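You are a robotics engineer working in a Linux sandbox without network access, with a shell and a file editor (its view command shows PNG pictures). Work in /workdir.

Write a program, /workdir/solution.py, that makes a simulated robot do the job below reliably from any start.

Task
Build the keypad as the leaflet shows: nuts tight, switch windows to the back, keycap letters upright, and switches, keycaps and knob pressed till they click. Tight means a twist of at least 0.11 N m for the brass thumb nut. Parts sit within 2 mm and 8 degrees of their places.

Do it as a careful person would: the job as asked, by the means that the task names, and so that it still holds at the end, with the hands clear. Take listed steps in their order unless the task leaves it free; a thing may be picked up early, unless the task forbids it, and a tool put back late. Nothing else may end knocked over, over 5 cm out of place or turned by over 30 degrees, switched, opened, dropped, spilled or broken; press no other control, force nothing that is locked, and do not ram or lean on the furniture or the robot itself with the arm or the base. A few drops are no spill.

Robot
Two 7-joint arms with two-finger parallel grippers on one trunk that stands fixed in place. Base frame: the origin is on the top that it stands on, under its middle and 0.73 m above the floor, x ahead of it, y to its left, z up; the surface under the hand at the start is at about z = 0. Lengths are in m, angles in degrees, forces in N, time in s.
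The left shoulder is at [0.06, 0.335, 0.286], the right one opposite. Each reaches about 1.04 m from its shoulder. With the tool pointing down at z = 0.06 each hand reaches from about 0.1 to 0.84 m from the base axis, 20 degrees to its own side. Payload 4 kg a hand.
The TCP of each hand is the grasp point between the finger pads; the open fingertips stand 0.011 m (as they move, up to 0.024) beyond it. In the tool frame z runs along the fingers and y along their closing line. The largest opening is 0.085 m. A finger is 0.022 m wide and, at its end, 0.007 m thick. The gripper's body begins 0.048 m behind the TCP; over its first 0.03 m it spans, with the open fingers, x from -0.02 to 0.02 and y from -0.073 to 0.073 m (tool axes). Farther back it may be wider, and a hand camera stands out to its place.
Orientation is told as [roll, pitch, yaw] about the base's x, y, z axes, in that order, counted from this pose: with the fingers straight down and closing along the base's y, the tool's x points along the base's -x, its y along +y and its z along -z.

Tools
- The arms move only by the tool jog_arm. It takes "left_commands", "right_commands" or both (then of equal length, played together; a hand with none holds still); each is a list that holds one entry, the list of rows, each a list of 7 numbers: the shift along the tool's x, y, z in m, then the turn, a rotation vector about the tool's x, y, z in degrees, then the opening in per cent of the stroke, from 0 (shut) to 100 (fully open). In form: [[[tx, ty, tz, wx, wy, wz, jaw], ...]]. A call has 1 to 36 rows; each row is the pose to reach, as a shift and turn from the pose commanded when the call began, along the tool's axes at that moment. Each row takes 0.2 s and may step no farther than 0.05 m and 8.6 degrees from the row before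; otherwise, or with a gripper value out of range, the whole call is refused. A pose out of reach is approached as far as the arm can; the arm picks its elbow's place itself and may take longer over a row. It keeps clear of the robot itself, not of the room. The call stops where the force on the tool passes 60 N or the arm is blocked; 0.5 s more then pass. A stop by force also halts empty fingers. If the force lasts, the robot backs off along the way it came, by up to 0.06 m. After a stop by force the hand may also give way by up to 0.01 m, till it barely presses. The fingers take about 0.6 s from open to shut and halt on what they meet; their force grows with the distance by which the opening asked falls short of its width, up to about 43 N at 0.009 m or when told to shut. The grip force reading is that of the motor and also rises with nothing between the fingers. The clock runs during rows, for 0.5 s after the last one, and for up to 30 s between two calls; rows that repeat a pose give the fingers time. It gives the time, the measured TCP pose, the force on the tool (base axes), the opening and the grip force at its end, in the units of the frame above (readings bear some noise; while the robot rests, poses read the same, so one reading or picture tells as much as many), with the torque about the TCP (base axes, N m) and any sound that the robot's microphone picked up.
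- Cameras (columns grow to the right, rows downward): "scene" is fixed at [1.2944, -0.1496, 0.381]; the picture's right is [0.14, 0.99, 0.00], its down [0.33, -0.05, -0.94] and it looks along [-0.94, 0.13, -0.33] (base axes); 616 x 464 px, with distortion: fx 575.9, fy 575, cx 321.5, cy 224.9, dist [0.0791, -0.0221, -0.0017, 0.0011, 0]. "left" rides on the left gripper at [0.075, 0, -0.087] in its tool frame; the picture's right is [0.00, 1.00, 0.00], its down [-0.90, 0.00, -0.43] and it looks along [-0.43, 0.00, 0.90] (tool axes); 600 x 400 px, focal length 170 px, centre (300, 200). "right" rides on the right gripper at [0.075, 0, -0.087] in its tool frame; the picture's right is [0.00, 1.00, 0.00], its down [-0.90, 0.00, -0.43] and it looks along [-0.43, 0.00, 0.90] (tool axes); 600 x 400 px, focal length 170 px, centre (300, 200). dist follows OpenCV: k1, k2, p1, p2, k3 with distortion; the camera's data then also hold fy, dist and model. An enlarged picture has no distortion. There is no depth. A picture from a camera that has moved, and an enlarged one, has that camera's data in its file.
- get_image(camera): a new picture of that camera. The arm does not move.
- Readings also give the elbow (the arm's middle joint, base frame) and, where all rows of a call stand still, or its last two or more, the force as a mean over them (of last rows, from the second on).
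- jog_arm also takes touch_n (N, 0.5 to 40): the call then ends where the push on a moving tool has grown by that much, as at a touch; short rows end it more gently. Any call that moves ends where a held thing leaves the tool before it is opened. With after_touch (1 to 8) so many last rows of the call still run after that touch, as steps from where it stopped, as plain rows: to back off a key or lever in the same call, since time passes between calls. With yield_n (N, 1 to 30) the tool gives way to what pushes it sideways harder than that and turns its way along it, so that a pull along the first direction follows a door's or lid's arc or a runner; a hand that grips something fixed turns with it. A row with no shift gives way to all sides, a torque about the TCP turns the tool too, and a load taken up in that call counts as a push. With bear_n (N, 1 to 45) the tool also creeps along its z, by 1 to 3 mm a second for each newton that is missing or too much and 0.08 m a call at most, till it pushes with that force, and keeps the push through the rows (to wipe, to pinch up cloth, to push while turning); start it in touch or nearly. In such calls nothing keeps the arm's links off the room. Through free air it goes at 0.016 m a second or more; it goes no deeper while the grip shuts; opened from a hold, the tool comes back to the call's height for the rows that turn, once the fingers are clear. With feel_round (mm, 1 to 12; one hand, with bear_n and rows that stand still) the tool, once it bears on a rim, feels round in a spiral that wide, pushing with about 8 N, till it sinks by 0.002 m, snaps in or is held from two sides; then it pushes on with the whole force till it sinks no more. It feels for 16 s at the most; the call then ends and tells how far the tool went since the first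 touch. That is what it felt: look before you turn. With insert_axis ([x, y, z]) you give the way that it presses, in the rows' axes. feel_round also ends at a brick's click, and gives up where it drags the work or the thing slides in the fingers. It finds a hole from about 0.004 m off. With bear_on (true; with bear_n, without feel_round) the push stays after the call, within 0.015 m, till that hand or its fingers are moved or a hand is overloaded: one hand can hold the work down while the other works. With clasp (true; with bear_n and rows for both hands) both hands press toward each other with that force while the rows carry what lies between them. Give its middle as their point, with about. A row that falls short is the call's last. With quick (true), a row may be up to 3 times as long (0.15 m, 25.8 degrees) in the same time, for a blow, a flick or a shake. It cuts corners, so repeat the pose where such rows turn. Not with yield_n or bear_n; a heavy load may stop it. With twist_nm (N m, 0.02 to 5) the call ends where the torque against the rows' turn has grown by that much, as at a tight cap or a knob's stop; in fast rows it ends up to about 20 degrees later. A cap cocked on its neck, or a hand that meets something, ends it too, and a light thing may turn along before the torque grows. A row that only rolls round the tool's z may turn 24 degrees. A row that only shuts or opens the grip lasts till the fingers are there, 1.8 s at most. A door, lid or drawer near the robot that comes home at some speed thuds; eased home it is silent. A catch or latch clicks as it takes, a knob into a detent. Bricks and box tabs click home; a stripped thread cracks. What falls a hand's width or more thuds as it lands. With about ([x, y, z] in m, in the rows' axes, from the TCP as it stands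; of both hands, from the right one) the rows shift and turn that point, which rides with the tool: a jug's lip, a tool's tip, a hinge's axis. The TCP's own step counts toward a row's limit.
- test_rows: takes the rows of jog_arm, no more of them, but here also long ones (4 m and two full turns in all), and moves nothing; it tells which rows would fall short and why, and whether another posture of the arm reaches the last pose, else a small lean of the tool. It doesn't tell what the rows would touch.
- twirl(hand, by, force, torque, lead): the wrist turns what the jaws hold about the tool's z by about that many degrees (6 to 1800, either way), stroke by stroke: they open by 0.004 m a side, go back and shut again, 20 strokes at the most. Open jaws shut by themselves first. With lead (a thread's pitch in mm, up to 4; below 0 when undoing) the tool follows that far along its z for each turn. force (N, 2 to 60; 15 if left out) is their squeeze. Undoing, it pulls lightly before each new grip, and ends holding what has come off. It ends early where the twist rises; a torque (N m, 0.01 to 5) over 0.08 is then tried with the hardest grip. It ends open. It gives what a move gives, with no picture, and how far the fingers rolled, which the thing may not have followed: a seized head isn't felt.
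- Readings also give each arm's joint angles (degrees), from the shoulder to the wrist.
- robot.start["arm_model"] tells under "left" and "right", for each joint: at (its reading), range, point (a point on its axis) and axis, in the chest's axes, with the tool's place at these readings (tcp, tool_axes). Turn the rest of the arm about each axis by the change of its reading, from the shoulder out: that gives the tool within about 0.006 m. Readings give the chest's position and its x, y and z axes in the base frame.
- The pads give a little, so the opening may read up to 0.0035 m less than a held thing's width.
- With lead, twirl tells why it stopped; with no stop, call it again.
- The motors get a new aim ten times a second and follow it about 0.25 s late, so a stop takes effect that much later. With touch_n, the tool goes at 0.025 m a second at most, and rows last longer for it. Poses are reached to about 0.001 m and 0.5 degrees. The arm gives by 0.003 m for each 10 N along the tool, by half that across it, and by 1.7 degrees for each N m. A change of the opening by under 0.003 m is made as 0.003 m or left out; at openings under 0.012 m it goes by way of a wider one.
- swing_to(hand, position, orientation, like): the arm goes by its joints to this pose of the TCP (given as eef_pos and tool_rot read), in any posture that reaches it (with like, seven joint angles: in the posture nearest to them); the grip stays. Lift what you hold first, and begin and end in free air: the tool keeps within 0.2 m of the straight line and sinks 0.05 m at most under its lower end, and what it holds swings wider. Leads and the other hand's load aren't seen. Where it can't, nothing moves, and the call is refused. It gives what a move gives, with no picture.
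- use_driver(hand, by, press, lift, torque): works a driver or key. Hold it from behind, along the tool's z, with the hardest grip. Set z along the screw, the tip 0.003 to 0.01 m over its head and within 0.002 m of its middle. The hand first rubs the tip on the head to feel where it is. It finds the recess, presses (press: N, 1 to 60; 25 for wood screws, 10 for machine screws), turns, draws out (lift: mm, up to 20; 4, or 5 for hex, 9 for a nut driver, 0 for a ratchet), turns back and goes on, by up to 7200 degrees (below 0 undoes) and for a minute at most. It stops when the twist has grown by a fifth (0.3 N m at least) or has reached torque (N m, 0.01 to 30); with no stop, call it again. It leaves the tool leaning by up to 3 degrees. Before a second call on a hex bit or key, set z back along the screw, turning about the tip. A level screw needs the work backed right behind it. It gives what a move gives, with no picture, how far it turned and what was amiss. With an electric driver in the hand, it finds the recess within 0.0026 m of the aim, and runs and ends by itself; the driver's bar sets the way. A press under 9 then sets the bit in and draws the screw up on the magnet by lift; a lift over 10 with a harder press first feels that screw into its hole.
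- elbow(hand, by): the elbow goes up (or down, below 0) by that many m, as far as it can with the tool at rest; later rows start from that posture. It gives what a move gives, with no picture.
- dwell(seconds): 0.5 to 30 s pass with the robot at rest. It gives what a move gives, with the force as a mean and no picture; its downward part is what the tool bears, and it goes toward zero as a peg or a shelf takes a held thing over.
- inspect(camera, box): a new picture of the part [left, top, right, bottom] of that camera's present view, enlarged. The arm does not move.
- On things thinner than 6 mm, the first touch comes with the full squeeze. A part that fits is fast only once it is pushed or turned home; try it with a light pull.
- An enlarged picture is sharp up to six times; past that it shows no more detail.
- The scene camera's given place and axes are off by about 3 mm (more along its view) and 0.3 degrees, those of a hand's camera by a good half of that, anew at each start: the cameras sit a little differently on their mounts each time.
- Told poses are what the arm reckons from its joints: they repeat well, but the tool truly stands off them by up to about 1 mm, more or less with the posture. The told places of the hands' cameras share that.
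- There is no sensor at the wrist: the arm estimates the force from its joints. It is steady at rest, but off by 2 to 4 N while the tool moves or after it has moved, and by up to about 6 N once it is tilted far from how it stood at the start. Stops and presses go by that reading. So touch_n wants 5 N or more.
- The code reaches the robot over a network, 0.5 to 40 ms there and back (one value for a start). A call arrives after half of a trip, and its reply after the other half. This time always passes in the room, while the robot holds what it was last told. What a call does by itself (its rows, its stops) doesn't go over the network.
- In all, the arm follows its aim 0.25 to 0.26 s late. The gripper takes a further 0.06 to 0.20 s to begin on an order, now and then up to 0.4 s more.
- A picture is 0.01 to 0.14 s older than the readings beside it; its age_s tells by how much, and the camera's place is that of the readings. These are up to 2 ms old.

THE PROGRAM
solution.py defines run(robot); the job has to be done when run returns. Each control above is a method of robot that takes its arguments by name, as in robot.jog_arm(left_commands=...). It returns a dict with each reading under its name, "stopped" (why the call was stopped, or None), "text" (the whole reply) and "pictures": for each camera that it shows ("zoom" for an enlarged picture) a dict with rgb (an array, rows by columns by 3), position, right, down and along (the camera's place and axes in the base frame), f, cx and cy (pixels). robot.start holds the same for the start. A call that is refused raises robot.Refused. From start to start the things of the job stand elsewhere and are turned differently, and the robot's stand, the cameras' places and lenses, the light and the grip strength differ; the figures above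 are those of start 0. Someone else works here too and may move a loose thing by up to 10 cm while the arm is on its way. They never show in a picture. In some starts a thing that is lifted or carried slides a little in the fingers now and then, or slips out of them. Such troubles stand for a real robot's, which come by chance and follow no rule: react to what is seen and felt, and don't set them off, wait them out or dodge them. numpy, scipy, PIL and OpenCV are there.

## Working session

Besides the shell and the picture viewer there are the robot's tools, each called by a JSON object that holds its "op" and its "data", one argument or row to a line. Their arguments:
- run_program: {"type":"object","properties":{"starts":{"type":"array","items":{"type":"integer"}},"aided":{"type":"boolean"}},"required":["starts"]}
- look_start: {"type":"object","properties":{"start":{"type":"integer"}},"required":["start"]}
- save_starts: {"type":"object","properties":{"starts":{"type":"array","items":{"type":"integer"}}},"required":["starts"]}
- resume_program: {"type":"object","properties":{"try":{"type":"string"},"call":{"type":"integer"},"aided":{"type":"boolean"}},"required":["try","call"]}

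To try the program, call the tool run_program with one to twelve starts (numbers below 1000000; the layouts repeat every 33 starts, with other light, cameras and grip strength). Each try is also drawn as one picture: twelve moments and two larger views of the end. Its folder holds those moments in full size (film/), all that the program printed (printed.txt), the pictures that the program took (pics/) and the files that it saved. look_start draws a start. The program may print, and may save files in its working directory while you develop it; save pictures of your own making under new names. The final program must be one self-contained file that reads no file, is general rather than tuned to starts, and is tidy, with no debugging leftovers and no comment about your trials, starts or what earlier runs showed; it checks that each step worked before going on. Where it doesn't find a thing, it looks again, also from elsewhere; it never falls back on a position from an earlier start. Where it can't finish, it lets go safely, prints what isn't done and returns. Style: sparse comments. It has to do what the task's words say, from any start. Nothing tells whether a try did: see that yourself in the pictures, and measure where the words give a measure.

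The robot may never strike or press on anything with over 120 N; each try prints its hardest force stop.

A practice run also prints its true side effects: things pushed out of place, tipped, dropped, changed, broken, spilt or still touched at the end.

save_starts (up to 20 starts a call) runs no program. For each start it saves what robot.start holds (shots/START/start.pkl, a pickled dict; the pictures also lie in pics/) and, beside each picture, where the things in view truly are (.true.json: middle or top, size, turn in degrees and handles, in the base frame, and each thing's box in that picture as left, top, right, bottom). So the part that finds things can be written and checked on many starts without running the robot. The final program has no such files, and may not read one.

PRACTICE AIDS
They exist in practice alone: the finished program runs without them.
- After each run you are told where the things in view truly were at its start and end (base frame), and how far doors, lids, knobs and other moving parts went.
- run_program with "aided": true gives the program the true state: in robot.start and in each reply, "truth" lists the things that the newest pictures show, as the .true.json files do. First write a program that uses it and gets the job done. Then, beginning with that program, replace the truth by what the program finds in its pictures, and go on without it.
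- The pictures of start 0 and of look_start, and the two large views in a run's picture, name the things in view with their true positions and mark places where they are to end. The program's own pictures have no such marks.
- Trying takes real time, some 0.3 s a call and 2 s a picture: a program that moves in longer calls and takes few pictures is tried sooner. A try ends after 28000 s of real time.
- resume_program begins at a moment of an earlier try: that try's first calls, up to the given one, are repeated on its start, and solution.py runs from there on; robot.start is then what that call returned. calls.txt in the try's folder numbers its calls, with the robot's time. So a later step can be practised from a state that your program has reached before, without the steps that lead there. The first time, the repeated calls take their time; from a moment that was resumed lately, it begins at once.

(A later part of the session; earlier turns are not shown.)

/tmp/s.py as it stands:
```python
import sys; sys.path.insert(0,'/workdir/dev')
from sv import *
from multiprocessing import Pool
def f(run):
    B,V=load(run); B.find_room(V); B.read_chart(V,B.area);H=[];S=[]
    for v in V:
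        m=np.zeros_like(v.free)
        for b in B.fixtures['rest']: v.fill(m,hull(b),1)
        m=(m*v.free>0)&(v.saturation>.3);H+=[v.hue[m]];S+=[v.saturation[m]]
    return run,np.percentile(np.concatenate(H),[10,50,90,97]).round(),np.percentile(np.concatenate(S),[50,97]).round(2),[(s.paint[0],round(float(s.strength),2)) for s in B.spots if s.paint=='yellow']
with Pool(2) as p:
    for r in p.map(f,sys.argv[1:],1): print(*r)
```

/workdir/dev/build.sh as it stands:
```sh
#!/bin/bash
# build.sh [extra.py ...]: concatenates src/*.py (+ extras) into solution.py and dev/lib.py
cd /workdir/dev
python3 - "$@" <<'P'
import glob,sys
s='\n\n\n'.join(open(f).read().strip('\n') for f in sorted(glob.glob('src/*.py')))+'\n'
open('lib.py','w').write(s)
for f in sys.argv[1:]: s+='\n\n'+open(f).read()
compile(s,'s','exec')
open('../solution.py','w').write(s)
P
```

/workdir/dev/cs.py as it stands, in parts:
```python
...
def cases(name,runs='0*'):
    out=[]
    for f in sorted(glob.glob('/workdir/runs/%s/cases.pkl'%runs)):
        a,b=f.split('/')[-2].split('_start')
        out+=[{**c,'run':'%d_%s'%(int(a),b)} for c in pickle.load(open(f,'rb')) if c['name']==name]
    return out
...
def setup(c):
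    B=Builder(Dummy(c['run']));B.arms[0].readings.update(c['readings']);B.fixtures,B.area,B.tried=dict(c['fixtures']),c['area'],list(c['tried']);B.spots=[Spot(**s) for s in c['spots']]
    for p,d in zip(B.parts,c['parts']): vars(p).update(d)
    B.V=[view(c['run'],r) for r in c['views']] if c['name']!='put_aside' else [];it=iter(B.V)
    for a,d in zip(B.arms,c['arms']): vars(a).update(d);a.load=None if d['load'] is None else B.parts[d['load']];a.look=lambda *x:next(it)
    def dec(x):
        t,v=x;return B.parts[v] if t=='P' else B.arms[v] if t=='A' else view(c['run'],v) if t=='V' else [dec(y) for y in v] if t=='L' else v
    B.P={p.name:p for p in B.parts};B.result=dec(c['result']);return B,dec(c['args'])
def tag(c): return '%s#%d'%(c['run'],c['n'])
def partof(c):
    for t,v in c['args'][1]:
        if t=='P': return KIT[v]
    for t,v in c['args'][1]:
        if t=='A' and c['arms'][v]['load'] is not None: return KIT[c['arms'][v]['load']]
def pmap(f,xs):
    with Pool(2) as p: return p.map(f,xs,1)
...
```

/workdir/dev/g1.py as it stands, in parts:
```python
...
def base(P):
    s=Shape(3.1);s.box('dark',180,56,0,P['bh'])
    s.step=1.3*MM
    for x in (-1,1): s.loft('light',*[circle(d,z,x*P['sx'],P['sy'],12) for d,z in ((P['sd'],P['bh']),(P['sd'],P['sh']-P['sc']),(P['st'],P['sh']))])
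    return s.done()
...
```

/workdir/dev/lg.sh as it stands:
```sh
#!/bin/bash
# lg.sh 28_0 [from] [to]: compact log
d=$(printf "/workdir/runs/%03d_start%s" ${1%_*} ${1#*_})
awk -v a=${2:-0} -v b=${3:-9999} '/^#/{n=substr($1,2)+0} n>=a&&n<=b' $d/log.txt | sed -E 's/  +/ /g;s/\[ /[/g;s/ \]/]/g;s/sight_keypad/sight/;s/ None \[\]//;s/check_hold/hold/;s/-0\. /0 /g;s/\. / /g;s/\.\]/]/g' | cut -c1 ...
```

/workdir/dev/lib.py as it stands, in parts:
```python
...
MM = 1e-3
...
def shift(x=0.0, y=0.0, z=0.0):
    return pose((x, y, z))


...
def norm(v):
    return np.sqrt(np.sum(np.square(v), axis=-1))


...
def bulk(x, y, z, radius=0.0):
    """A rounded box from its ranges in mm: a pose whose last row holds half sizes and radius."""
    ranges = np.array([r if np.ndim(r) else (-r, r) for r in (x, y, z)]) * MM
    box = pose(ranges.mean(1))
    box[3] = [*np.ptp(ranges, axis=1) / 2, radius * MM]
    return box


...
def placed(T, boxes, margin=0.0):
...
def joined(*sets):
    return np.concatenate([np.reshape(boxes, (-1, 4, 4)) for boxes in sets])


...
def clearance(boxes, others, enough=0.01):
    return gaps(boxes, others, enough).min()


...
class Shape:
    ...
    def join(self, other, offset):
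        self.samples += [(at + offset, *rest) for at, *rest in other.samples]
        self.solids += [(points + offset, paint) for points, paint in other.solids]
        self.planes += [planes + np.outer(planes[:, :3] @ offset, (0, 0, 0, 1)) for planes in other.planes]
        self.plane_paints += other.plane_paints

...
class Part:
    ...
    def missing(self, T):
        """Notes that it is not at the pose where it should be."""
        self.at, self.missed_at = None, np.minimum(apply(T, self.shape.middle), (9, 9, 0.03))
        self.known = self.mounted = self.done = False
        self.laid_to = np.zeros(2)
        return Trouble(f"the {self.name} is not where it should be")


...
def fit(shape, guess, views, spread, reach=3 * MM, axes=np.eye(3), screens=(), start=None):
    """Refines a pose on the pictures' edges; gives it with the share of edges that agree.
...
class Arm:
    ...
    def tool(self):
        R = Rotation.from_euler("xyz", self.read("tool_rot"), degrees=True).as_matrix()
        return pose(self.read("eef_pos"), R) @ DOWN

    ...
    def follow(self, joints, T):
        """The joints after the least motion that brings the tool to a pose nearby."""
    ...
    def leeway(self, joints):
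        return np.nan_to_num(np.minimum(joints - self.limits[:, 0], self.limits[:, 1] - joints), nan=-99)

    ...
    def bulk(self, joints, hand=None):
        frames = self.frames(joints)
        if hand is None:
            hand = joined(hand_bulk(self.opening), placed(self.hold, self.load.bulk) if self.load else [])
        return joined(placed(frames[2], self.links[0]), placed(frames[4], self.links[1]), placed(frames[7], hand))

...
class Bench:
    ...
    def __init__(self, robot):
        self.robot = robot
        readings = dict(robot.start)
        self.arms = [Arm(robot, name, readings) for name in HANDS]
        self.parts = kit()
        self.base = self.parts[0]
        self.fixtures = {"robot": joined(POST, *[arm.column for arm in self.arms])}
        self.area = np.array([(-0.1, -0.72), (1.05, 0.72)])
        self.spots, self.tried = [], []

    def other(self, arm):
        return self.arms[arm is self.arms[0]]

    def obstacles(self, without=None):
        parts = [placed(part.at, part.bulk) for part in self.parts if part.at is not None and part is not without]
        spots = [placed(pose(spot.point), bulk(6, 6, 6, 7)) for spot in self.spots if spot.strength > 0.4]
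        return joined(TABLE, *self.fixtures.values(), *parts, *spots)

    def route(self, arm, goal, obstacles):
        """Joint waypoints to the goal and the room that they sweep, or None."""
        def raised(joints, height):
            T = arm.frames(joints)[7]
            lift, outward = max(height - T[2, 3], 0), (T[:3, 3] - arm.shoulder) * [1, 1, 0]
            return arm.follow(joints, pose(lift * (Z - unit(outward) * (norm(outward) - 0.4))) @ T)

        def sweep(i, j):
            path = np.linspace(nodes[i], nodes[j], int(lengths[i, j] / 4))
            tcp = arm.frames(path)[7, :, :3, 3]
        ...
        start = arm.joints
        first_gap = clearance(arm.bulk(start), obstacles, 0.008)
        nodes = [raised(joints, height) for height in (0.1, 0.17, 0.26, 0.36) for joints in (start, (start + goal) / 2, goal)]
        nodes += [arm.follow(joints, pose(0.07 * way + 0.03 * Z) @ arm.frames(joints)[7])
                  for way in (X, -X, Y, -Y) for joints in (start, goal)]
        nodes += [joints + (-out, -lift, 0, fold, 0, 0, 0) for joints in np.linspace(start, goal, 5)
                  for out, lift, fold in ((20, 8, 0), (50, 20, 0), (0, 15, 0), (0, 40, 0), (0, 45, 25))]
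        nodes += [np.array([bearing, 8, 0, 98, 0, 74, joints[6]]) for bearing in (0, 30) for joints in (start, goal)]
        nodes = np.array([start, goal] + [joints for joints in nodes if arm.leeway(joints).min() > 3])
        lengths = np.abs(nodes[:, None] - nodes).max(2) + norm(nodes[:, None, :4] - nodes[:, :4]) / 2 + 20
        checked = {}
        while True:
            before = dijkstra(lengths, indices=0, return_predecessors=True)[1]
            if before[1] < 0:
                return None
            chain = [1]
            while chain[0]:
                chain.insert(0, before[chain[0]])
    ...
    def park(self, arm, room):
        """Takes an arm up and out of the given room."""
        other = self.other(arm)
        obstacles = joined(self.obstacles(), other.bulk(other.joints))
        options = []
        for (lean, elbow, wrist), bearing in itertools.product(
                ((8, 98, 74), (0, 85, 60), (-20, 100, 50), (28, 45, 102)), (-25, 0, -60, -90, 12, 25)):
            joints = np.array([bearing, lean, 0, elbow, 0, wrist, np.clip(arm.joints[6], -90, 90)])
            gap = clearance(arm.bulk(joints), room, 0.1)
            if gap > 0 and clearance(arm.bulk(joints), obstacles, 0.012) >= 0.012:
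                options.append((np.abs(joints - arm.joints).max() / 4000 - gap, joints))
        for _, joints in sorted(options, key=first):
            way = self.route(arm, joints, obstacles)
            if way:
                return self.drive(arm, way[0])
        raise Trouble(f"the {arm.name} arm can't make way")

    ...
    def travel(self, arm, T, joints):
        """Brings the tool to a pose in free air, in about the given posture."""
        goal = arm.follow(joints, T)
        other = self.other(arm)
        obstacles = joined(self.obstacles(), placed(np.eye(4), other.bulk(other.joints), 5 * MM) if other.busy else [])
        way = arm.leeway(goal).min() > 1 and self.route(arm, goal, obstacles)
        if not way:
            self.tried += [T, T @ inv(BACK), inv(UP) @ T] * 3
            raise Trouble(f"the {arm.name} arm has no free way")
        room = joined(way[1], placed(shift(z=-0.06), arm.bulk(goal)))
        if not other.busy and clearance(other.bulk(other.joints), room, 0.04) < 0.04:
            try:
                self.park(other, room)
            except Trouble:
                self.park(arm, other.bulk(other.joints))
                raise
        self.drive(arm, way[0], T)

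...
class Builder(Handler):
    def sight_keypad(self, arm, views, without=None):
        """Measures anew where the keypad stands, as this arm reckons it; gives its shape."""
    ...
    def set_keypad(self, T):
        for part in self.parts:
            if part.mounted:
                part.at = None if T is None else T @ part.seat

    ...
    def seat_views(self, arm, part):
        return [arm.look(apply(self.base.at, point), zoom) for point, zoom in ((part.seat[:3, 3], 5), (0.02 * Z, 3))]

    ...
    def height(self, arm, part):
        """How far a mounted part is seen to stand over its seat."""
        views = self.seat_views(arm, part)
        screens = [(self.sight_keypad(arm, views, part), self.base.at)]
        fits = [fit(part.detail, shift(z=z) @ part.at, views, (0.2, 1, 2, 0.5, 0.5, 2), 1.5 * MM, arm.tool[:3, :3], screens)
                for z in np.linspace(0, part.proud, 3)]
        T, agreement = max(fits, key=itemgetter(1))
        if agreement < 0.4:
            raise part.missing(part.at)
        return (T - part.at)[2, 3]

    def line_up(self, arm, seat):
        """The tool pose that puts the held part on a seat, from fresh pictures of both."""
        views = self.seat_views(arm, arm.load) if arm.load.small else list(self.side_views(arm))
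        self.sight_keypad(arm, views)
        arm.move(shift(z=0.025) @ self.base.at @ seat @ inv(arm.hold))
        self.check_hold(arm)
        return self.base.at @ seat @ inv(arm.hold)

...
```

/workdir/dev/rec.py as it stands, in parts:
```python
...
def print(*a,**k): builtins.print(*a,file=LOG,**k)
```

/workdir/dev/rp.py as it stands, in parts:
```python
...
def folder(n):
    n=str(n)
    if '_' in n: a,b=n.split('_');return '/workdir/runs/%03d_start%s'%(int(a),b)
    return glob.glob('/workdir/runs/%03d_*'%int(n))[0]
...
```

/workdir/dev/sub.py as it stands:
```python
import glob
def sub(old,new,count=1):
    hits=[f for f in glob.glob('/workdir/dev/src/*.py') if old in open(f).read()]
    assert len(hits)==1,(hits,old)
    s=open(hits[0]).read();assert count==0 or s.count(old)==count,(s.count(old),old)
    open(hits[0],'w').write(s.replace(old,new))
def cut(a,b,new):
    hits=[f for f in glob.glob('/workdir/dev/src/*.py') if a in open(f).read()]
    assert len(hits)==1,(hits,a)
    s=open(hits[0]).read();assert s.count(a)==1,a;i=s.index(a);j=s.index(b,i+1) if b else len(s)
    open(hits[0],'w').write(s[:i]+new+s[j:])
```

```bash
cd /workdir/dev; cat > /tmp/e.py <<'E'
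from sub import *
sub('''    def route(self, arm, goal, obstacles):''','''    def route(self, arm, goal, obstacles, detours=0):''')
sub('''        nodes = np.array([start, goal] + [joints for joints in nodes if arm.leeway(joints).min() > 3])
''','''        nodes += [self.dice.normal(self.dice.choice([start, goal, *nodes[:12]]), self.dice.uniform(8, 30)) for _ in range(detours)]
        nodes = np.array([start, goal] + [joints for joints in nodes if arm.leeway(joints).min() > 3
                                          and clearance(arm.bulk(joints), obstacles) > 0.006])
''')
sub('''        self.spots, self.tried = [], []
''','''        self.spots, self.tried, self.dice = [], [], np.random.default_rng(0)
''')
E
python3 - < /tmp/e.py; bash build.sh
cat > /tmp/a.py <<'E'
from cs import *
import time
np.set_printoptions(precision=0,suppress=True,linewidth=200)
B,a=setup(cases('park','033_start102')[0]);arm,room=a;other=B.other(arm)
ob=joined(B.obstacles(),other.bulk(other.joints))
for d in (0,100,100):
    t=time.time();w=B.route(arm,np.array([0,8,0,98,0,74,54.]),ob,d);print(time.time()-t,w and w[0])
C=cases('travel','03[0-3]*');print([tag(c) for c in C])
seen=set()
for c in C:
    if (c['run'],c['n']//10) in seen: continue
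    seen.add((c['run'],c['n']//10))
    B,a=setup(c);arm,T,q=a;other=B.other(arm);g=arm.follow(q,T)
    ob=joined(B.obstacles(), placed(np.eye(4), other.bulk(other.joints), 5 * MM) if other.busy else [])
    print(tag(c),B.result,arm.joints,g,'gap %.0f'%(1e3*clearance(arm.bulk(g),ob,.05)))
    for d in (0,100,100):
        t=time.time();w=B.route(arm,g,ob,d);print('  %.1f'%(time.time()-t),w and w[0][:-1].tolist() and w[0][:-1].round().tolist())
E
OMP_NUM_THREADS=1 python3 - < /tmp/a.py
```

```text
0.9702703952789307 None
2.4550914764404297 [[ 37.  38. -73.  90.  37.  80.  65.]
 [ 17. -19. -14. 102. -45.  91.  42.]
 [  0.   8.   0.  98.   0.  74.  54.]]
2.1955063343048096 [[ 37.  38. -73.  90.  37.  80.  65.]
 [ 47. -21. -12.  73.  -3. 102.  88.]
 [  0.   8.   0.  98.   0.  74.  54.]]
['30_36#246', '30_37#354', '30_37#397', '30_37#397', '30_37#489', '30_37#489', '30_37#489', '30_37#489', '30_37#489', '30_42#608', '30_42#608', '30_42#608', '30_46#180', '30_46#580', '30_46#664', '30_50#69', '30_50#676', '30_50#778', '30_62#555', '30_62#567', '30_62#743', '30_62#883', '31_49#496', '31_49#591', '31_65#592', '31_89#65', '31_89#123', '31_89#123', '31_89#123', '31_89#123', '31_89#123', '31_89#123', '31_89#123', '31_89#123', '31_89#123', '31_89#123', '31_89#123', '31_89#123', '31_89#123', '31_89#123', '31_89#123', '31_89#123', '31_89#123', '31_89#123', '31_89#123', '31_89#123', '31_95#238', '31_95#498', '31_95#832', '31_95#1012', '32_101#557', '32_106#327', '32_117#620', '32_117#682', '32_119#187', '32_119#828', '32_119#921', '33_102#147', '33_116#758', '33_121#109', '33_121#413', '33_121#686', '33_125#344', '33_125#345', '33_125#346', '33_125#347', '33_125#348', '33_125#349', '33_125#350', '33_125#351', '33_125#352', '33_125#353', '33_125#354', '33_125#355', '33_125#356', '33_125#357',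 '33_125#358', '33_125#359', '33_125#360', '33_125#361', '33_125#362', '33_125#363', '33_125#364', '33_125#365', '33_125#366', '33_125#367', '33_125#368', '33_125#369', '33_125#370', '33_125#371', '33_125#372']
30_36#246 the left arm has no free way [ 26. -20.   1. 100.   0.  50.  89.] [ 69.  26.  -0. 119.   0.  35.  63.] gap 39
  0.5 [[58.0, -26.0, 0.0, 114.0, 0.0, 39.0, 70.0], [69.0, -14.0, -0.0, 119.0, 0.0, 35.0, 63.0]]
  0.5 [[16.0, -22.0, 12.0, 122.0, -18.0, 73.0, 109.0]]
  0.2 [[51.0, 19.0, 2.0, 128.0, 20.0, 60.0, 90.0]]
30_37#354 the left arm has no free way [ 52.  38.   1. 120. -37.  50. -23.] [  9.  51.  -0. 127.  83. -56.  -3.] gap 28
  0.1 [[30.0, 4.0, 1.0, 124.0, 23.0, -3.0, -13.0], [17.0, 46.0, -4.0, 124.0, 77.0, -51.0, -11.0]]
  0.2 [[30.0, 4.0, 1.0, 124.0, 23.0, -3.0, -13.0], [17.0, 46.0, -4.0, 124.0, 77.0, -51.0, -11.0]]
  0.1 [[17.0, 21.0, -44.0, 128.0, 24.0, -1.0, -3.0]]
30_37#397 the left arm has no free way [58. 58. -1. 60. 14. 82. 28.] [ 14.  58.  -0. 124.  75. -66.   2.] gap 23
  0.3 [[47.0, 18.0, -1.0, 76.0, 29.0, 45.0, 21.0], [25.0, 13.0, -0.0, 133.0, 60.0, -29.0, 9.0]]
  0.2 [[34.0, 13.0, -48.0, 108.0, 48.0, 16.0, 38.0]]
  0.1 [[55.0, 37.0, -26.0, 86.0, 79.0, -2.0, 39.0]]
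30_37#489 the left arm has no free way [51. 55. -0. 68.  8. 80. 17.] [  5.  58.   0. 126.  84. -66.   4.] gap 23
  0.3 [[39.0, 16.0, -0.0, 83.0, 27.0, 43.0, 14.0], [16.0, 13.0, -0.0, 136.0, 65.0, -30.0, 8.0]]
  0.2 [[23.0, 11.0, -51.0, 111.0, 48.0, 18.0, 36.0]]
  0.2 [[55.0, 48.0, -1.0, 78.0, 7.0, 78.0, 11.0], [45.0, 35.0, -28.0, 90.0, 79.0, -1.0, 36.0]]
30_42#608 the left arm has no free way [72. 43. -2. 90.  9. 56. 31.] [  8.  57.   0. 123. 102. -65.   1.] gap 42
  0.1 [[40.0, 5.0, -1.0, 131.0, 56.0, -5.0, 16.0]]
  0.1 [[43.0, 29.0, -13.0, 107.0, 76.0, -4.0, 7.0]]
  0.1 [[40.0, 5.0, -1.0, 131.0, 56.0, -5.0, 16.0]]
30_46#180 the plate is not where it should be [  3.  28.  -2. 118.   2.  34.  74.] [ 51.  24.  -0. 128.  -0.  28.  73.] gap 27
  0.0 []
  0.1 []
  0.1 []
30_46#580 the blue keycap is not where it should be [ 25.  43. -31.  99.  29.  46. 129.] [ 58.  22.  -1. 126.   6.  33.  63.] gap 35
  0.0 []
  0.1 []
  0.1 []
30_46#664 the purple keycap is not where it should be [78. 47. -1. 81.  1. 52. 35.] [ 63.  23.  -1. 124.   5.  34.  60.] gap 36
  0.0 []
  0.1 []
  0.1 []
30_50#69 the board is not where it should be [ 76.  76.  -0.  15.  -9.  89. -85.] [ 42.  41. -34. 103.  38.  37. 148.] gap 28
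  0.1 [[59.0, 55.0, -18.0, 60.0, 14.0, 66.0, 31.0]]
  0.1 [[59.0, 55.0, -18.0, 60.0, 14.0, 66.0, 31.0]]
  0.1 [[59.0, 55.0, -18.0, 60.0, 14.0, 66.0, 31.0]]
30_50#676 the yellow keycap is not where it should be [ 42.  45.  -1.  86.   0.  50. 127.] [ 41.  26.   0. 118.  -1.  38. -11.] gap 34
  0.0 []
  0.1 []
  0.1 []
30_50#778 the right arm has no free way [-89.  24.   0. 123.  -0.  33.  59.] [ 78.  57. -50.  79.  54.  70.  54.] gap 19
  0.4 None
  0.9 [[-25.0, 33.0, -25.0, 101.0, 27.0, 51.0, 56.0], [55.0, 54.0, -59.0, 72.0, 25.0, 106.0, 78.0], [78.0, 55.0, -51.0, 79.0, 53.0, 72.0, 55.0]]
  1.2 [[-8.0, 32.0, -29.0, 96.0, 22.0, 65.0, 62.0], [28.0, 37.0, -50.0, 79.0, 54.0, 70.0, 54.0], [71.0, 49.0, -63.0, 76.0, 15.0, 91.0, 76.0]]
30_62#555 the red switch is not where it should be [ 26.  34.  -3. 107.   3.  39.  89.] [ 29.  55.  -0.  58.  -0.  67. -11.] gap 31
  0.1 []
  0.1 []
  0.1 []
30_62#567 the red switch is not where it should be [ 12.  39.   3. 107. -42.  41. -60.] [-23.  73. -41.  87. -12.  70. 131.] gap 42
  0.1 []
  0.1 []
  0.1 []
30_62#743 the green keycap is not where it should be [ 36.  29.  -0. 122.   1.  30.  14.] [ 36.  57.  -0.  53.   3.  69. 125.] gap 41
  0.1 []
  0.1 []
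  0.1 []
30_62#883 the right arm can't make way [  79.   45.    1.   59.   -0.   77. -108.] [  54.   39.   -0.   76.   -0.   45. -114.] gap 24
  0.1 [[73.0, 29.0, 0.0, 63.0, -0.0, 69.0, -110.0]]
  0.1 [[73.0, 29.0, 0.0, 63.0, -0.0, 69.0, -110.0]]
  0.1 [[61.0, 28.0, -11.0, 59.0, 5.0, 60.0, -122.0]]
31_49#496 the yellow switch is not where it should be [ 74.  33.  -0. 110.   0.  37. -83.] [31. 51. -0. 67. -1. 60. 19.] gap 30
  0.0 []
  0.1 []
  0.1 []
31_49#591 the yellow switch is not where it should be [ 72.  64. -21.  96. -94. -84.  22.] [ 32.  60.   0.  67. -36.  78. -46.] gap 42
  0.1 [[52.0, 47.0, -10.0, 81.0, -65.0, -3.0, -12.0]]
  0.1 [[52.0, 47.0, -10.0, 81.0, -65.0, -3.0, -12.0]]
  0.1 [[52.0, 47.0, -10.0, 81.0, -65.0, -3.0, -12.0]]
31_65#592 the yellow keycap is not where it should be [ 51.  76. -43.  67.   7.  98. 137.] [ 34.  54.  -1. 121.  55. -56.  -5.] gap 28
  0.1 [[43.0, 25.0, -22.0, 94.0, 31.0, 21.0, 66.0]]
  0.1 [[43.0, 25.0, -22.0, 94.0, 31.0, 21.0, 66.0]]
  0.1 [[43.0, 25.0, -22.0, 94.0, 31.0, 21.0, 66.0]]
31_89#65 the left arm can't make way [ 59.  34. -36. 112. -79. -18. -58.] [ 65.  31. -35.  69.  22.  66.  21.] gap 18
  0.1 [[41.0, 26.0, -35.0, 101.0, -54.0, 3.0, -38.0], [44.0, 24.0, -35.0, 80.0, -3.0, 45.0, 2.0]]
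  0.2 [[41.0, 26.0, -35.0, 101.0, -54.0, 3.0, -38.0], [44.0, 24.0, -35.0, 80.0, -3.0, 45.0, 2.0]]
  0.2 [[41.0, 26.0, -35.0, 101.0, -54.0, 3.0, -38.0], [44.0, 24.0, -35.0, 80.0, -3.0, 45.0, 2.0]]
31_89#123 the left arm has no free way [  0. -20.   0. 100.   0.  50.   1.] [138.  10.   0. 128.   0.  82.  12.] gap 20
  0.2 None
  1.3 None
  1.1 None
31_95#238 the plate is not where it should be [  36.   50.    1.   71.    0.   59. -116.] [ 13.  32.  -0. 115.   0.  32. -54.] gap 42
  0.0 []
  0.1 []
  0.1 []
31_95#498 the right nut is not where it should be [ 43.  55.  -0.  64.   0.  62. -46.] [ 28.  47.  -0.  77.   2.  55. -47.] gap 35
  0.0 []
  0.1 []
  0.1 []
31_95#832 the right arm did not get through [ 75.  64. -22.  96. -97. -86.  20.] [ 33.  58.   0.  74. -38.  74. -44.] gap 42
  0.0 [[44.0, 54.0, -16.0, 90.0, -82.0, -46.0, 4.0]]
  0.1 [[44.0, 54.0, -16.0, 90.0, -82.0, -46.0, 4.0]]
  0.1 [[44.0, 54.0, -16.0, 90.0, -82.0, -46.0, 4.0]]
31_95#1012 the green keycap is not where it should be [ 37.  29.  -0. 122.   0.  30.  14.] [ 34.  55.  -0.  57.   1.  67. 125.] gap 40
  0.0 []
  0.1 []
  0.1 []
32_101#557 the yellow switch is not where it should be [ 37.  53.  -2.  65.   1.  62. 122.] [ 20.  31.  -0. 110.  -0.  39. -48.] gap 30
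  0.0 []
  0.1 []
  0.1 []
32_106#327 the left arm can't make way [  68.   60.  -21.  100. -106.  -83.   16.] [ 37.  58.   0.  66. -14.  85. -23.] gap 42
  0.1 [[53.0, 19.0, -11.0, 83.0, -60.0, 1.0, -3.0]]
  0.1 [[60.0, 32.0, 16.0, 84.0, -52.0, 6.0, -21.0]]
  0.1 [[53.0, 19.0, -11.0, 83.0, -60.0, 1.0, -3.0]]
32_117#620 the yellow keycap is not where it should be [52. 41.  0. 95.  0. 44. 69.] [  35.   33.    0.  105.   -2.   42. -102.] gap 34
  0.0 []
  0.1 []
  0.1 []
32_117#682 the yellow keycap is not where it should be [ 39.  47.  -1.  80.   1.  53. -92.] [ 35.  33.   0. 105.  -1.  42.  77.] gap 34
  0.0 []
  0.1 []
  0.1 []
32_119#187 the left nut is not where it should be [34. 56. -1. 60.  1. 64. 80.] [ 72.  36.   0. 100.  -2.  45. 110.] gap 35
  0.0 []
  0.1 []
  0.1 []
32_119#828 the yellow switch is not where it should be [  26.   42.    2.   91.   -2.   48. -104.] [ 65.  37.  -0.  98.   0.  45. 107.] gap 30
  0.0 []
  0.1 []
  0.1 []
32_119#921 the right arm can't make way [ 71.  49. -28.  82.  19.  74.  48.] [20. 41. -0. 89.  0. 51. 70.] gap 42
  0.0 []
  0.1 []
  0.1 []
33_102#147 the plate is not where it should be [62. 58. -1. 54.  1. 68. 44.] [  69.   31.   -0.  113.    0.   36. -109.] gap 27
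  0.0 []
  0.1 []
  0.1 []
33_116#758 the right arm has no free way [ 5. -0.  5. 85. -0. 60. -3.] [ 77.  57. -50.  81.  55.  68.  58.] gap 20
  0.3 None
  0.3 [[53.0, 35.0, -24.0, 96.0, 9.0, 81.0, 27.0]]
  0.4 [[58.0, 46.0, -68.0, 78.0, 40.0, 92.0, 44.0]]
33_121#109 the board is not where it should be [ 19.  70.   1.  33.  11.  61. -36.] [  41.   53.   -1.   71.   23.   62. -113.] gap 42
  0.0 []
  0.1 []
  0.1 []
33_121#413 the green switch is not where it should be [ 45.  53.   2.  66.  -2.  61. -98.] [66. 48. -0. 74. -0. 58. 78.] gap 32
  0.0 []
  0.1 []
  0.1 []
33_121#686 the red keycap is not where it should be [23. 67. -0. 36.  0. 77. -8.] [  64.   45.    0.   79.   -1.   56. -101.] gap 34
  0.0 []
  0.1 []
  0.1 []
33_125#344 the right arm has no free way [ 45.  25.  -3. 120.  -1.  34.  67.] [121.  61.  46.  89.  -2.  67.  61.] gap 10
  0.5 None
  4.0 None
  3.5 None
33_125#350 the right arm has no free way [ 45.  25.  -3. 120.  -1.  34.  67.] [121.  61.  46.  89.  -2.  67.  61.] gap 10
  0.4 None
  3.5 None
  3.4 None
33_125#360 the right arm has no free way [ 45.  25.  -3. 120.  -1.  34.  67.] [121.  61.  46.  89.  -2.  67. -29.] gap 10
  0.5 None
  3.7 None
  3.7 None
33_125#370 the right arm has no free way [ 45.  25.  -3. 120.  -1.  34.  67.] [ 121.   61.   46.   89.   -2.   67. -119.] gap 10
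  0.6 None
  4.0 None
  4.4 None
```

```bash
cd /workdir/dev; cat > /tmp/e.py <<'E'
from sub import *
sub('''        for _, joints in sorted(options, key=first):
            way = self.route(arm, joints, obstacles)
''','''        for detours, (_, joints) in itertools.product((0, 100), sorted(options, key=first)):
            way = self.route(arm, joints, obstacles, detours)
''')
sub('''> 1 and self.route(arm, goal, obstacles)''','''> 1 and (self.route(arm, goal, obstacles) or self.route(arm, goal, obstacles, 100))''')
sub('''"""Joint waypoints to the goal and the room that they sweep, or None."""''','''"""Joint waypoints to the goal and the room that they sweep, or None. Detours are waypoints drawn by chance."""''')
E
python3 - < /tmp/e.py; sed -i "s/^hook(Builder,'turning'.*/hook(Builder,'poke',lambda s,r,t,*_:st(t))/; s/^hook(Builder,'workable'.*/hook(Builder,'awkwardness',lambda s,r,T:'%.1f %s'%(r,pz(T)))/" dbg.py; bash build.sh; W=150 bash lg.sh 33_116 60 160; W=150 bash lg.sh 33_120 60 175; cat src/15_parts.py | sed -n 95,193p
```

```text
#64 t61/74 locate base [319.1 107.9 -0] y-25 t0 
#64 t61/81 workable True [319.1 107.9 -0] y-25 t0 
#69 t68/90 locate board [186.3 427.4 -0] y80 t0 
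#69 t68/90 plan board r c5.4 lean0 pitch0 tip[-46 -6 2.6] 
#76 t78/98 review board None ag0.04 !! the board is not where it should be 
#76 TROUBLE board : the board is not where it should be
#86 t91/112 locate board [199.2 359.5 -0] y81 t0 
#86 t91/112 plan board r c3.5 lean0 pitch0 tip[-46 0 2.6] 
#92 t97/116 review board [199.1 359.4 -0.1] y81 t0 ag0.89 
#99 t104/122 hold w12.0 ag0.94 d[-0.3 0.1 1] r[0 0.1 -0] 
#109 t121/137 sight [318.7 107.7 -0] y-25 t0 ag0.82 d[-0.4 -0.2 -0] r[0 0 -0] 
#114 t123/140 hold w12.0 ag0.97 d[0.4 -0.4 -0.9] r[0 -0.1 -0.1] 
#115 jog err [-0.4 0.3 -2.3] F [1.21 0.2 -5.9]
#121 t131/147 sight [320.9 103.3 -0] y-26 t0 ag0.75 d[2.2 -4.4 -0] r[0 0 -0.1] 
#121 t131/147 height ?TypeError("unsupported operand type(s) for /: 'Trouble' and 'float'") !! the board is not where it should be 
#121 TROUBLE board : the board is not where it should be
#129 t138/154 locate board [318.7 108.2 14] y-26 t0 
#129 t138/154 plan board r c1.2 lean0 pitch0 tip[-46 0 2.6] 
#135 t146/158 review board [318.9 108.2 13.9] y-25 t0 ag0.90 
#142 t152/164 hold w12.0 ag0.94 d[-0.2 -0.1 0.2] r[0 0.1 0.2] 
#151 t157/169 sight [318.3 107.9 -0] y-26 t0 ag0.89 d[-2.5 4.6 -0] r[0 0 -0] 
#156 t159/173 hold w12.0 ag0.77 d[-0.5 0.1 0.5] r[0 -0.8 -0.1] 
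#157 jog err [-0.2 -0.5 -17.4] F [-0.56 -0.05 -2.01] stopped in row 8 (right hand): the force []
#159 jog err [0 -0.1 -17.7] F [-1.45 -0.97 -0.41] stopped in row 28 (right hand): the forc []
#64 t63/75 locate base [256.7 -137.4 0.1] y-9 t0 
#64 t63/75 workable True [256.7 -137.4 0.1] y-9 t0 
#70 t73/87 locate board [181.2 179.3 -6] y-77 t23 
#70 t73/87 plan board 
#70 TROUBLE board : no hand can take the board
#75 t78/94 locate board [188.1 179.5 15.3] y103 t29 
#75 t78/94 plan board r c2.4 lean19 pitch10 tip[-46 0.2 4] 
#81 t85/99 review board [187.4 179.3 15.2] y103 t29 ag1.00 
#88 t92/105 hold w11.8 ag0.97 d[0.1 0.2 0.4] r[0 0 -0.1] 
#94 t97/111 hold w11.8 ag0.77 d[-0.2 0.1 0] r[0.1 -1.1 -0] 
#97 t104/114 put_aside 
#103 t109/120 locate board [469.8 210.5 0] y-0 t0 
#103 t109/120 plan board l c1.1 lean0 pitch0 tip[-46 0 2.6] 
#110 t118/125 review board [469.4 210.9 0.1] y-0 t0 ag0.97 
#117 t124/130 hold w11.8 ag0.97 d[0.4 0.6 -0.2] r[-0.2 -0.1 0.1] 
#127 t132/139 sight [256.7 -137.5 0.1] y-9 t0 ag0.90 d[-0.1 -0.1 0] r[0 0 0] 
#132 t134/141 hold w11.8 ag0.98 d[-0.3 -0.2 0.4] r[0 -0.1 -0.1] 
#133 jog err [0.3 0.3 -2.4] F [-1.84 0.48 -4.1]
#139 t142/148 sight [256.8 -139.2 0.1] y-9 t0 ag0.82 d[0.1 -1.7 0] r[0 0 0.1] 
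#139 t142/148 height ?TypeError("unsupported operand type(s) for /: 'Trouble' and 'float'") !! the board is not where it should be 
#139 TROUBLE board : the board is not where it should be
#148 t151/156 locate board [257 -137.3 14.1] y-9 t0 
#148 t151/157 plan board l c1.6 lean0 pitch0 tip[-46 0 2.6] 
#154 t161/163 review board [256.7 -137.3 14.1] y-9 t0 ag0.97 
#161 t167/170 hold w11.8 ag0.97 d[0.6 0 0.1] r[-0.1 -0.2 0.1] 
#170 t172/177 sight [256.2 -137.1 0.1] y-9 t0 ag0.86 d[-0.5 2.1 -0] r[0 0 -0.2] 
#175 t174/181 hold w11.8 ag0.98 d[-0.3 -0.1 0.5] r[0.1 0 0.1] 
    shape, tip, inner = Shape(0.5), fingertip(opening) / MM + 0.15, opening / 2 / MM + 0.1
    side = [(10.85, tip - 37.3)] + [(6.55 + 4.3 * np.cos(a), tip - 4.3 + 4.3 * np.sin(a))
                                    for a in np.linspace(0, np.pi / 2, 5)]
    profile = side + [(-x, z) for x, z in side[::-1]]
    for faces in ((inner + 6.7, inner), (-inner, -inner - 6.7)):
        shape.loft("dark", *[np.array([(x, y, z) for x, z in profile]) * MM for y in faces])
    shape.samples = [s for s in shape.samples if s[0][2] / MM > tip - (35 if s[0][0] < 0 else 10)]
    return shape.done()


def pinches(width, yaws, centre, face, pitches, depths, offsets=(0,), extra=0.0):
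    """Grips on two opposite faces of the given half sizes: tool pose, width and cost of each."""
    points = np.array([(u, 0, v) for u in np.linspace(-1, 1, 9) * face[0] for v in np.linspace(-1, 1, 7) * face[1]]) * MM
    tip, grips = fingertip(width * MM), []
    for pitch, depth, offset in itertools.product(pitches, depths, offsets):
        tool = turn(Y, pitch) @ DOWN @ shift(offset * MM, 0, depth * MM - tip)
        x, _, z = apply(inv(tool), points).T
        held = np.mean((np.abs(x) < 0.0105) & (z < tip))
        cost = extra + 3 * (1 - held) + abs(offset) / 8 + abs(wrap(pitch, 90)) / 30
        if held > 0.2:
            grips += [(pose(np.array(centre) * MM) @ turn(Z, yaw) @ tool, width * MM, cost) for yaw in yaws]
    return grips


class Part:
    """seat is its place on the base, at is where it was last seen, known is whether that was from close by.

    tilts are the ways it can lie, from upright to the worst; twins are the turns that leave it the same;
    proud is how far it stands over its seat before it is pressed or screwed down.
    """

    def __init__(self, name, paint, shape, seat, grips, proud=0, tilts=(0,), twins=(np.eye(4),)):
        self.name, self.kind, self.paint, self.shape = name, name.split()[-1], paint, shape
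        self.seat, self.proud, self.small = pose(np.array(seat) * MM), proud * MM, bool(shape.half[0] < 0.02)
        self.grips, self.widths, self.costs = (np.array(column) for column in zip(*grips))
        self.tilts, self.twins, self.sides = tilts, np.array(twins), (0,) if len(twins) > 1 else SQUARE
        self.rests = [self.lying(tilt, side) for tilt in tilts for side in (self.sides if tilt % 180 else (0,))]
        self.ways_down = np.array([self.lying(tilt, side) for tilt in {*tilts, *(15, 30) * self.small}
                                   for side in (SQUARE if tilt % 180 else (0,))])
        self.bulk = np.array([bulk(*np.c_[points.min(0), points.max(0)] / MM) for points, _ in shape.solids])
        self.straight = self.grips[:, 2, 2] < -0.999
        self.detail = shape if name in ("board", "plate") else shape.creased()
        self.at, self.missed_at, self.known, self.mounted, self.done = None, None, False, False, False
        self.hue, self.not_at, self.laid_to, self.tries = "yellow" if paint == "brass" else paint, [], np.zeros(2), 0

    def lying(self, tilt, side=0):
        """Its pose when it lies with that tilt over the origin."""
        return self.grounded(turn(X, tilt) @ turn(Z, side))

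    def grounded(self, T):
        return pose((*-apply(T, self.shape.middle)[:2], -self.foot(T))) @ T

    def foot(self, T):
        return apply(T, self.shape.corners)[:, 2].min()

    @property
    def middle(self):
        return apply(self.at, self.shape.middle)

    def missing(self, T):
        """Notes that it is not at the pose where it should be."""
        self.at, self.missed_at = None, np.minimum(apply(T, self.shape.middle), (9, 9, 0.03))
        self.known = self.mounted = self.done = False
        self.laid_to = np.zeros(2)
        return Trouble(f"the {self.name} is not where it should be")


def kit():
    """The base, then the parts in the leaflet's order."""
    slants, any_pitch = range(-60, 61, 10), range(-180, 180, 10)
    round_twins = [turn(Z, a) for a in range(0, 360, 15)]
    plate_top = BASE_TOP + 1.6 + 5

    def by_sides(width, height, half, depths):
        return [grip for x in range(-75, 76, 15)
                for grip in pinches(width, (0, 180), (x, 0, height), (8, half), slants, depths, (0, -7, 7), abs(x) / 25)]

    def cap_grips(wider):
        return [grip for yaws, more in (((0, 180), 0), ((90, 270), wider))
                for grip in pinches(17.45 + more, yaws, (0, 0, 2.6), (7, 1.6), any_pitch, (0.5, 1.6, 3.5, 6), OFFSETS)]

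    # At yaw 0 the hand hides the board's long end from its camera.
    board_grips = [grip for yaw in SQUARE for grip in
                   pinches(11.8, (yaw,), (*ENCODER, 5), (5.5, 2.5), slants, (0, 1, 2.4), OFFSETS, 4 * (yaw == 0))]
    nut_grips = pinches(16.2, (0,), (0, 0, 7), (2, 5), any_pitch, (1.5, 3, 5.5), OFFSETS)
    switch_grips = (pinches(15.6, SQUARE, (0, 0, 11), (6, 1.5), (0,), (2.2,), OFFSETS)
                    + pinches(15.6, SQUARE, (0, 0, 8.4), (7, 0.3), any_pitch, (2, 4, 6), OFFSETS))
    return [
        Part("base", "dark", base_shape(), (0, 0, 0), by_sides(56, 8, 5, (2, 5.5))),
        Part("board", "green", board_shape(), (0, 0, BASE_TOP), board_grips),
        Part("plate", "light", plate_shape(), (0, 0, BASE_TOP + 1.6), by_sides(52, 3, 2, (2.3, 4))),
        *[Part(f"{side} nut", "brass", nut_shape(), (*stud, plate_top), nut_grips, 4.4, (0, 90, 180), round_twins)
          for side, stud in zip(HANDS, STUDS)],
        *[Part(f"{colour} switch", colour, switch_shape(colour), (*key, plate_top - 7.8), switch_grips, 1.2, (0, 30, 104, 142))
          for colour, key in KEYS.items()],
        *[Part(f"{colour} keycap", colour, cap_shape(colour), (*key, plate_top + 6.1),
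               cap_grips(4.76 * (colour == "purple")), 1.7, (0, 105, 180)) for colour, key in KEYS.items()],
        Part("knob", "metal", knob_shape(), (*ENCODER, plate_top + 2.1),
             pinches(20.8, (0,), (0, 0, 9), (2, 6), any_pitch, (2, 4, 7), OFFSETS), 1.7, (0, 90, 180), round_twins)]
```

```bash
cd /workdir/dev; cat > /tmp/e.py <<'E'
from sub import *
cut('''        views = self.seat_views(arm, part)
        screens = [(self.sight_keypad''','''    def line_up''','''        views, before = self.seat_views(arm, part), self.base.at
        shape = self.sight_keypad(arm, views, part)
        fits = [(*fit(part.detail, shift(z=z) @ keypad @ part.seat, views, (0.2, 1, 2, 0.5, 0.5, 2), 1.5 * MM,
                      arm.tool[:3, :3], [(shape, keypad)]), keypad)
                for keypad in [self.base.at] + [before] * (not part.small) for z in {0, part.proud / 2, part.proud}]
        T, agreement, keypad = max(fits, key=itemgetter(1))
        self.set_keypad(keypad)
        if agreement < 0.4:
            raise part.missing(part.at)
        return (T - part.at)[2, 3]

''')
E
python3 - < /tmp/e.py; bash build.sh;  W=150 bash lg.sh 33_116 160 185
cat > /tmp/a.py <<'E'
from cs import *
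def f(c):
    B,a=setup(c);p=partof(c);b=B.base.at;L=[];_f=lib.fit
    def ff(sh,*x,**k):
        r=_f(sh,*x,**k)
        if sh is p.detail: L.append('%.2f/%.1f'%(r[1],(r[0][2,3]-p.seat[2,3])*1e3))
        return r
    lib.fit=ff
    try: r='%.1f'%(B.height(*a)*1e3)
    except Trouble as e: r=str(e)
    lib.fit=_f
    return '%s %s %s %s d%.1f'%(tag(c),p.name[0],r,' '.join(L),norm((B.base.at-b)[:3,3])*1e3)
C=[c for c in cases('height','03[1-3]*') if not partof(c).small and os.path.exists(folder(c['run'])+'/jpg')]
print(' | '.join(pmap(f,C)))
E
OMP_NUM_THREADS=1 python3 - < /tmp/a.py
```

```text
#161 jog err [0.4 0.3 -1.4] F [-2.2 0.16 -3.43]
#167 t181/196 sight [319.9 109 -0] y-26 t0 ag0.90 d[1.6 1.1 -0] r[0 0 0] 
#167 t181/196 height board -0.07 ag0.89 d[-0.1 -0.1 -0.1] r[0.3 -0.3 0.2] 
#173 t187/203 locate plate [413.9 282 16] y-97 t0 
#173 t187/203 plan plate l c2.0 lean0 pitch0 tip[0 0 0.7] 
#179 t192/208 review plate [413.7 282.3 16.1] y-97 t0 ag1.00 
31_33#108 b 0.1 0.96/0.1 0.96/0.1 d0.4 | 31_33#148 p 0.1 0.99/0.5 0.99/0.1 d0.0 | 31_34#101 b 0.3 0.88/0.1 0.95/0.3 d0.0 | 31_34#142 p 0.5 1.00/0.5 1.00/0.4 d0.3 | 31_49#134 b 0.8 0.78/0.8 0.78/0.8 d0.0 | 31_49#201 p 0.9 0.93/-0.1 0.99/0.9 d0.0 | 31_61#101 b -0.1 0.79/-0.3 0.80/-0.1 d0.0 | 31_61#141 p 0.2 0.99/0.2 0.99/0.2 d0.1 | 31_65#155 b -0.2 0.88/-0.1 0.85/0.0 d0.2 | 31_65#195 p -0.1 1.00/0.0 1.00/-0.1 d0.3 | 31_71#286 b -0.5 0.81/-0.1 0.82/-0.4 d0.0 | 31_71#325 p -0.3 1.00/-0.2 0.99/-0.5 d0.6 | 31_72#126 b 0.7 0.99/0.8 0.98/0.7 d0.2 | 31_72#166 p 0.4 1.00/0.4 1.00/0.3 d0.4 | 31_90#133 b 0.3 0.86/0.3 0.85/0.5 d0.2 | 31_90#225 p 0.1 1.00/0.2 1.00/0.1 d0.0 | 31_95#100 b 0.1 0.98/0.1 0.98/0.1 d0.1 | 31_95#347 p -0.0 1.00/-0.0 1.00/0.1 d0.3 | 32_101#127 b -0.2 0.89/-0.2 0.88/-0.2 d0.1 | 32_101#263 p 0.4 1.00/0.4 0.99/0.2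 d0.5 | 32_106#100 b -0.4 0.97/-0.4 0.97/-0.1 d0.5 | 32_106#140 p 0.5 0.99/0.7 0.99/0.4 d0.0 | 32_110#100 b -1.0 0.99/-1.0 0.99/-1.0 d0.4 | 32_110#166 p 0.2 1.00/0.1 1.00/0.0 d0.2 | 32_111#102 b 1.1 0.86/0.5 0.86/1.1 d0.0 | 32_111#222 p 0.2 0.99/0.3 0.99/0.2 d0.0 | 32_113#100 b 0.4 0.85/0.4 0.82/0.6 d0.4 | 32_113#321 p 0.7 1.00/0.7 1.00/0.7 d0.2 | 32_114#101 b 0.2 1.00/0.2 1.00/0.2 d0.3 | 32_114#141 p 0.3 1.00/0.3 0.99/0.3 d0.2 | 32_117#100 b 0.2 1.00/0.2 1.00/0.2 d0.1 | 32_117#140 p 0.6 0.99/0.3 0.99/0.6 d0.0 | 32_118#127 b -0.1 0.87/-0.1 0.78/0.3 d0.5 | 32_118#167 p 0.3 0.99/0.2 0.99/0.1 d0.3 | 32_119#128 b -0.3 0.98/-0.3 0.98/-0.3 d0.2 | 32_119#169 p -0.2 1.00/-0.2 1.00/-0.1 d0.5 | 33_102#126 b -0.2 0.84/-0.2 0.85/-0.3 d0.0 | 33_102#187 p 0.2 1.00/0.4 1.00/0.2 d0.0 | 33_116#118 b 0.3 0.22/-0.3 0.83/0.3 d0.0 | 33_116#164 b -0.1 0.89/-0.1 0.47/-1.3 d1.9 | 33_116#204 p 0.4 1.00/0.4 1.00/0.4 d0.6 | 33_120#136 b -0.0 0.80/0.2 0.81/0.1 d0.0 | 33_120#179 b 0.2 1.00/0.3 1.00/0.3 d0.1 | 33_120#218 p 0.5 0.99/0.3 1.00/0.6 d0.0 | 33_121#154 b 0.4 0.78/0.4 0.77/0.4 d0.6 | 33_121#220 p 0.1 0.99/0.1 0.99/0.1 d0.5 | 33_124#157 b 0.8 0.86/0.6 0.86/0.8 d0.0 | 33_124#198 p 0.2 0.98/0.3 0.98/0.3 d0.1 | 33_125#100 b 0.8 0.98/0.8 0.98/0.8 d0.1 | 33_125#140 p 0.2 1.00/0.2 1.00/0.0 d0.4 | 33_126#126 b 0.4 1.00/0.4 1.00/0.4 d0.0 | 33_126#166 p 0.2 0.99/0.2 0.99/0.1 d0.4 | 33_48#102 b 0.4 1.00/0.5 1.00/0.5 d0.3 | 33_48#144 p -0.0 1.00/0.1 1.00/-0.3 d0.6 | 33_81#102 b 0.8 1.00/1.0 1.00/1.0 d0.1 | 33_81#144 p -0.3 0.99/0.0 1.00/-0.2 d0.0 | 33_98#155 b -0.1 0.94/-0.1 0.92/0.0 d0.2 | 33_98#195 p 0.4 1.00/0.5 1.00/0.4 d0.6
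```

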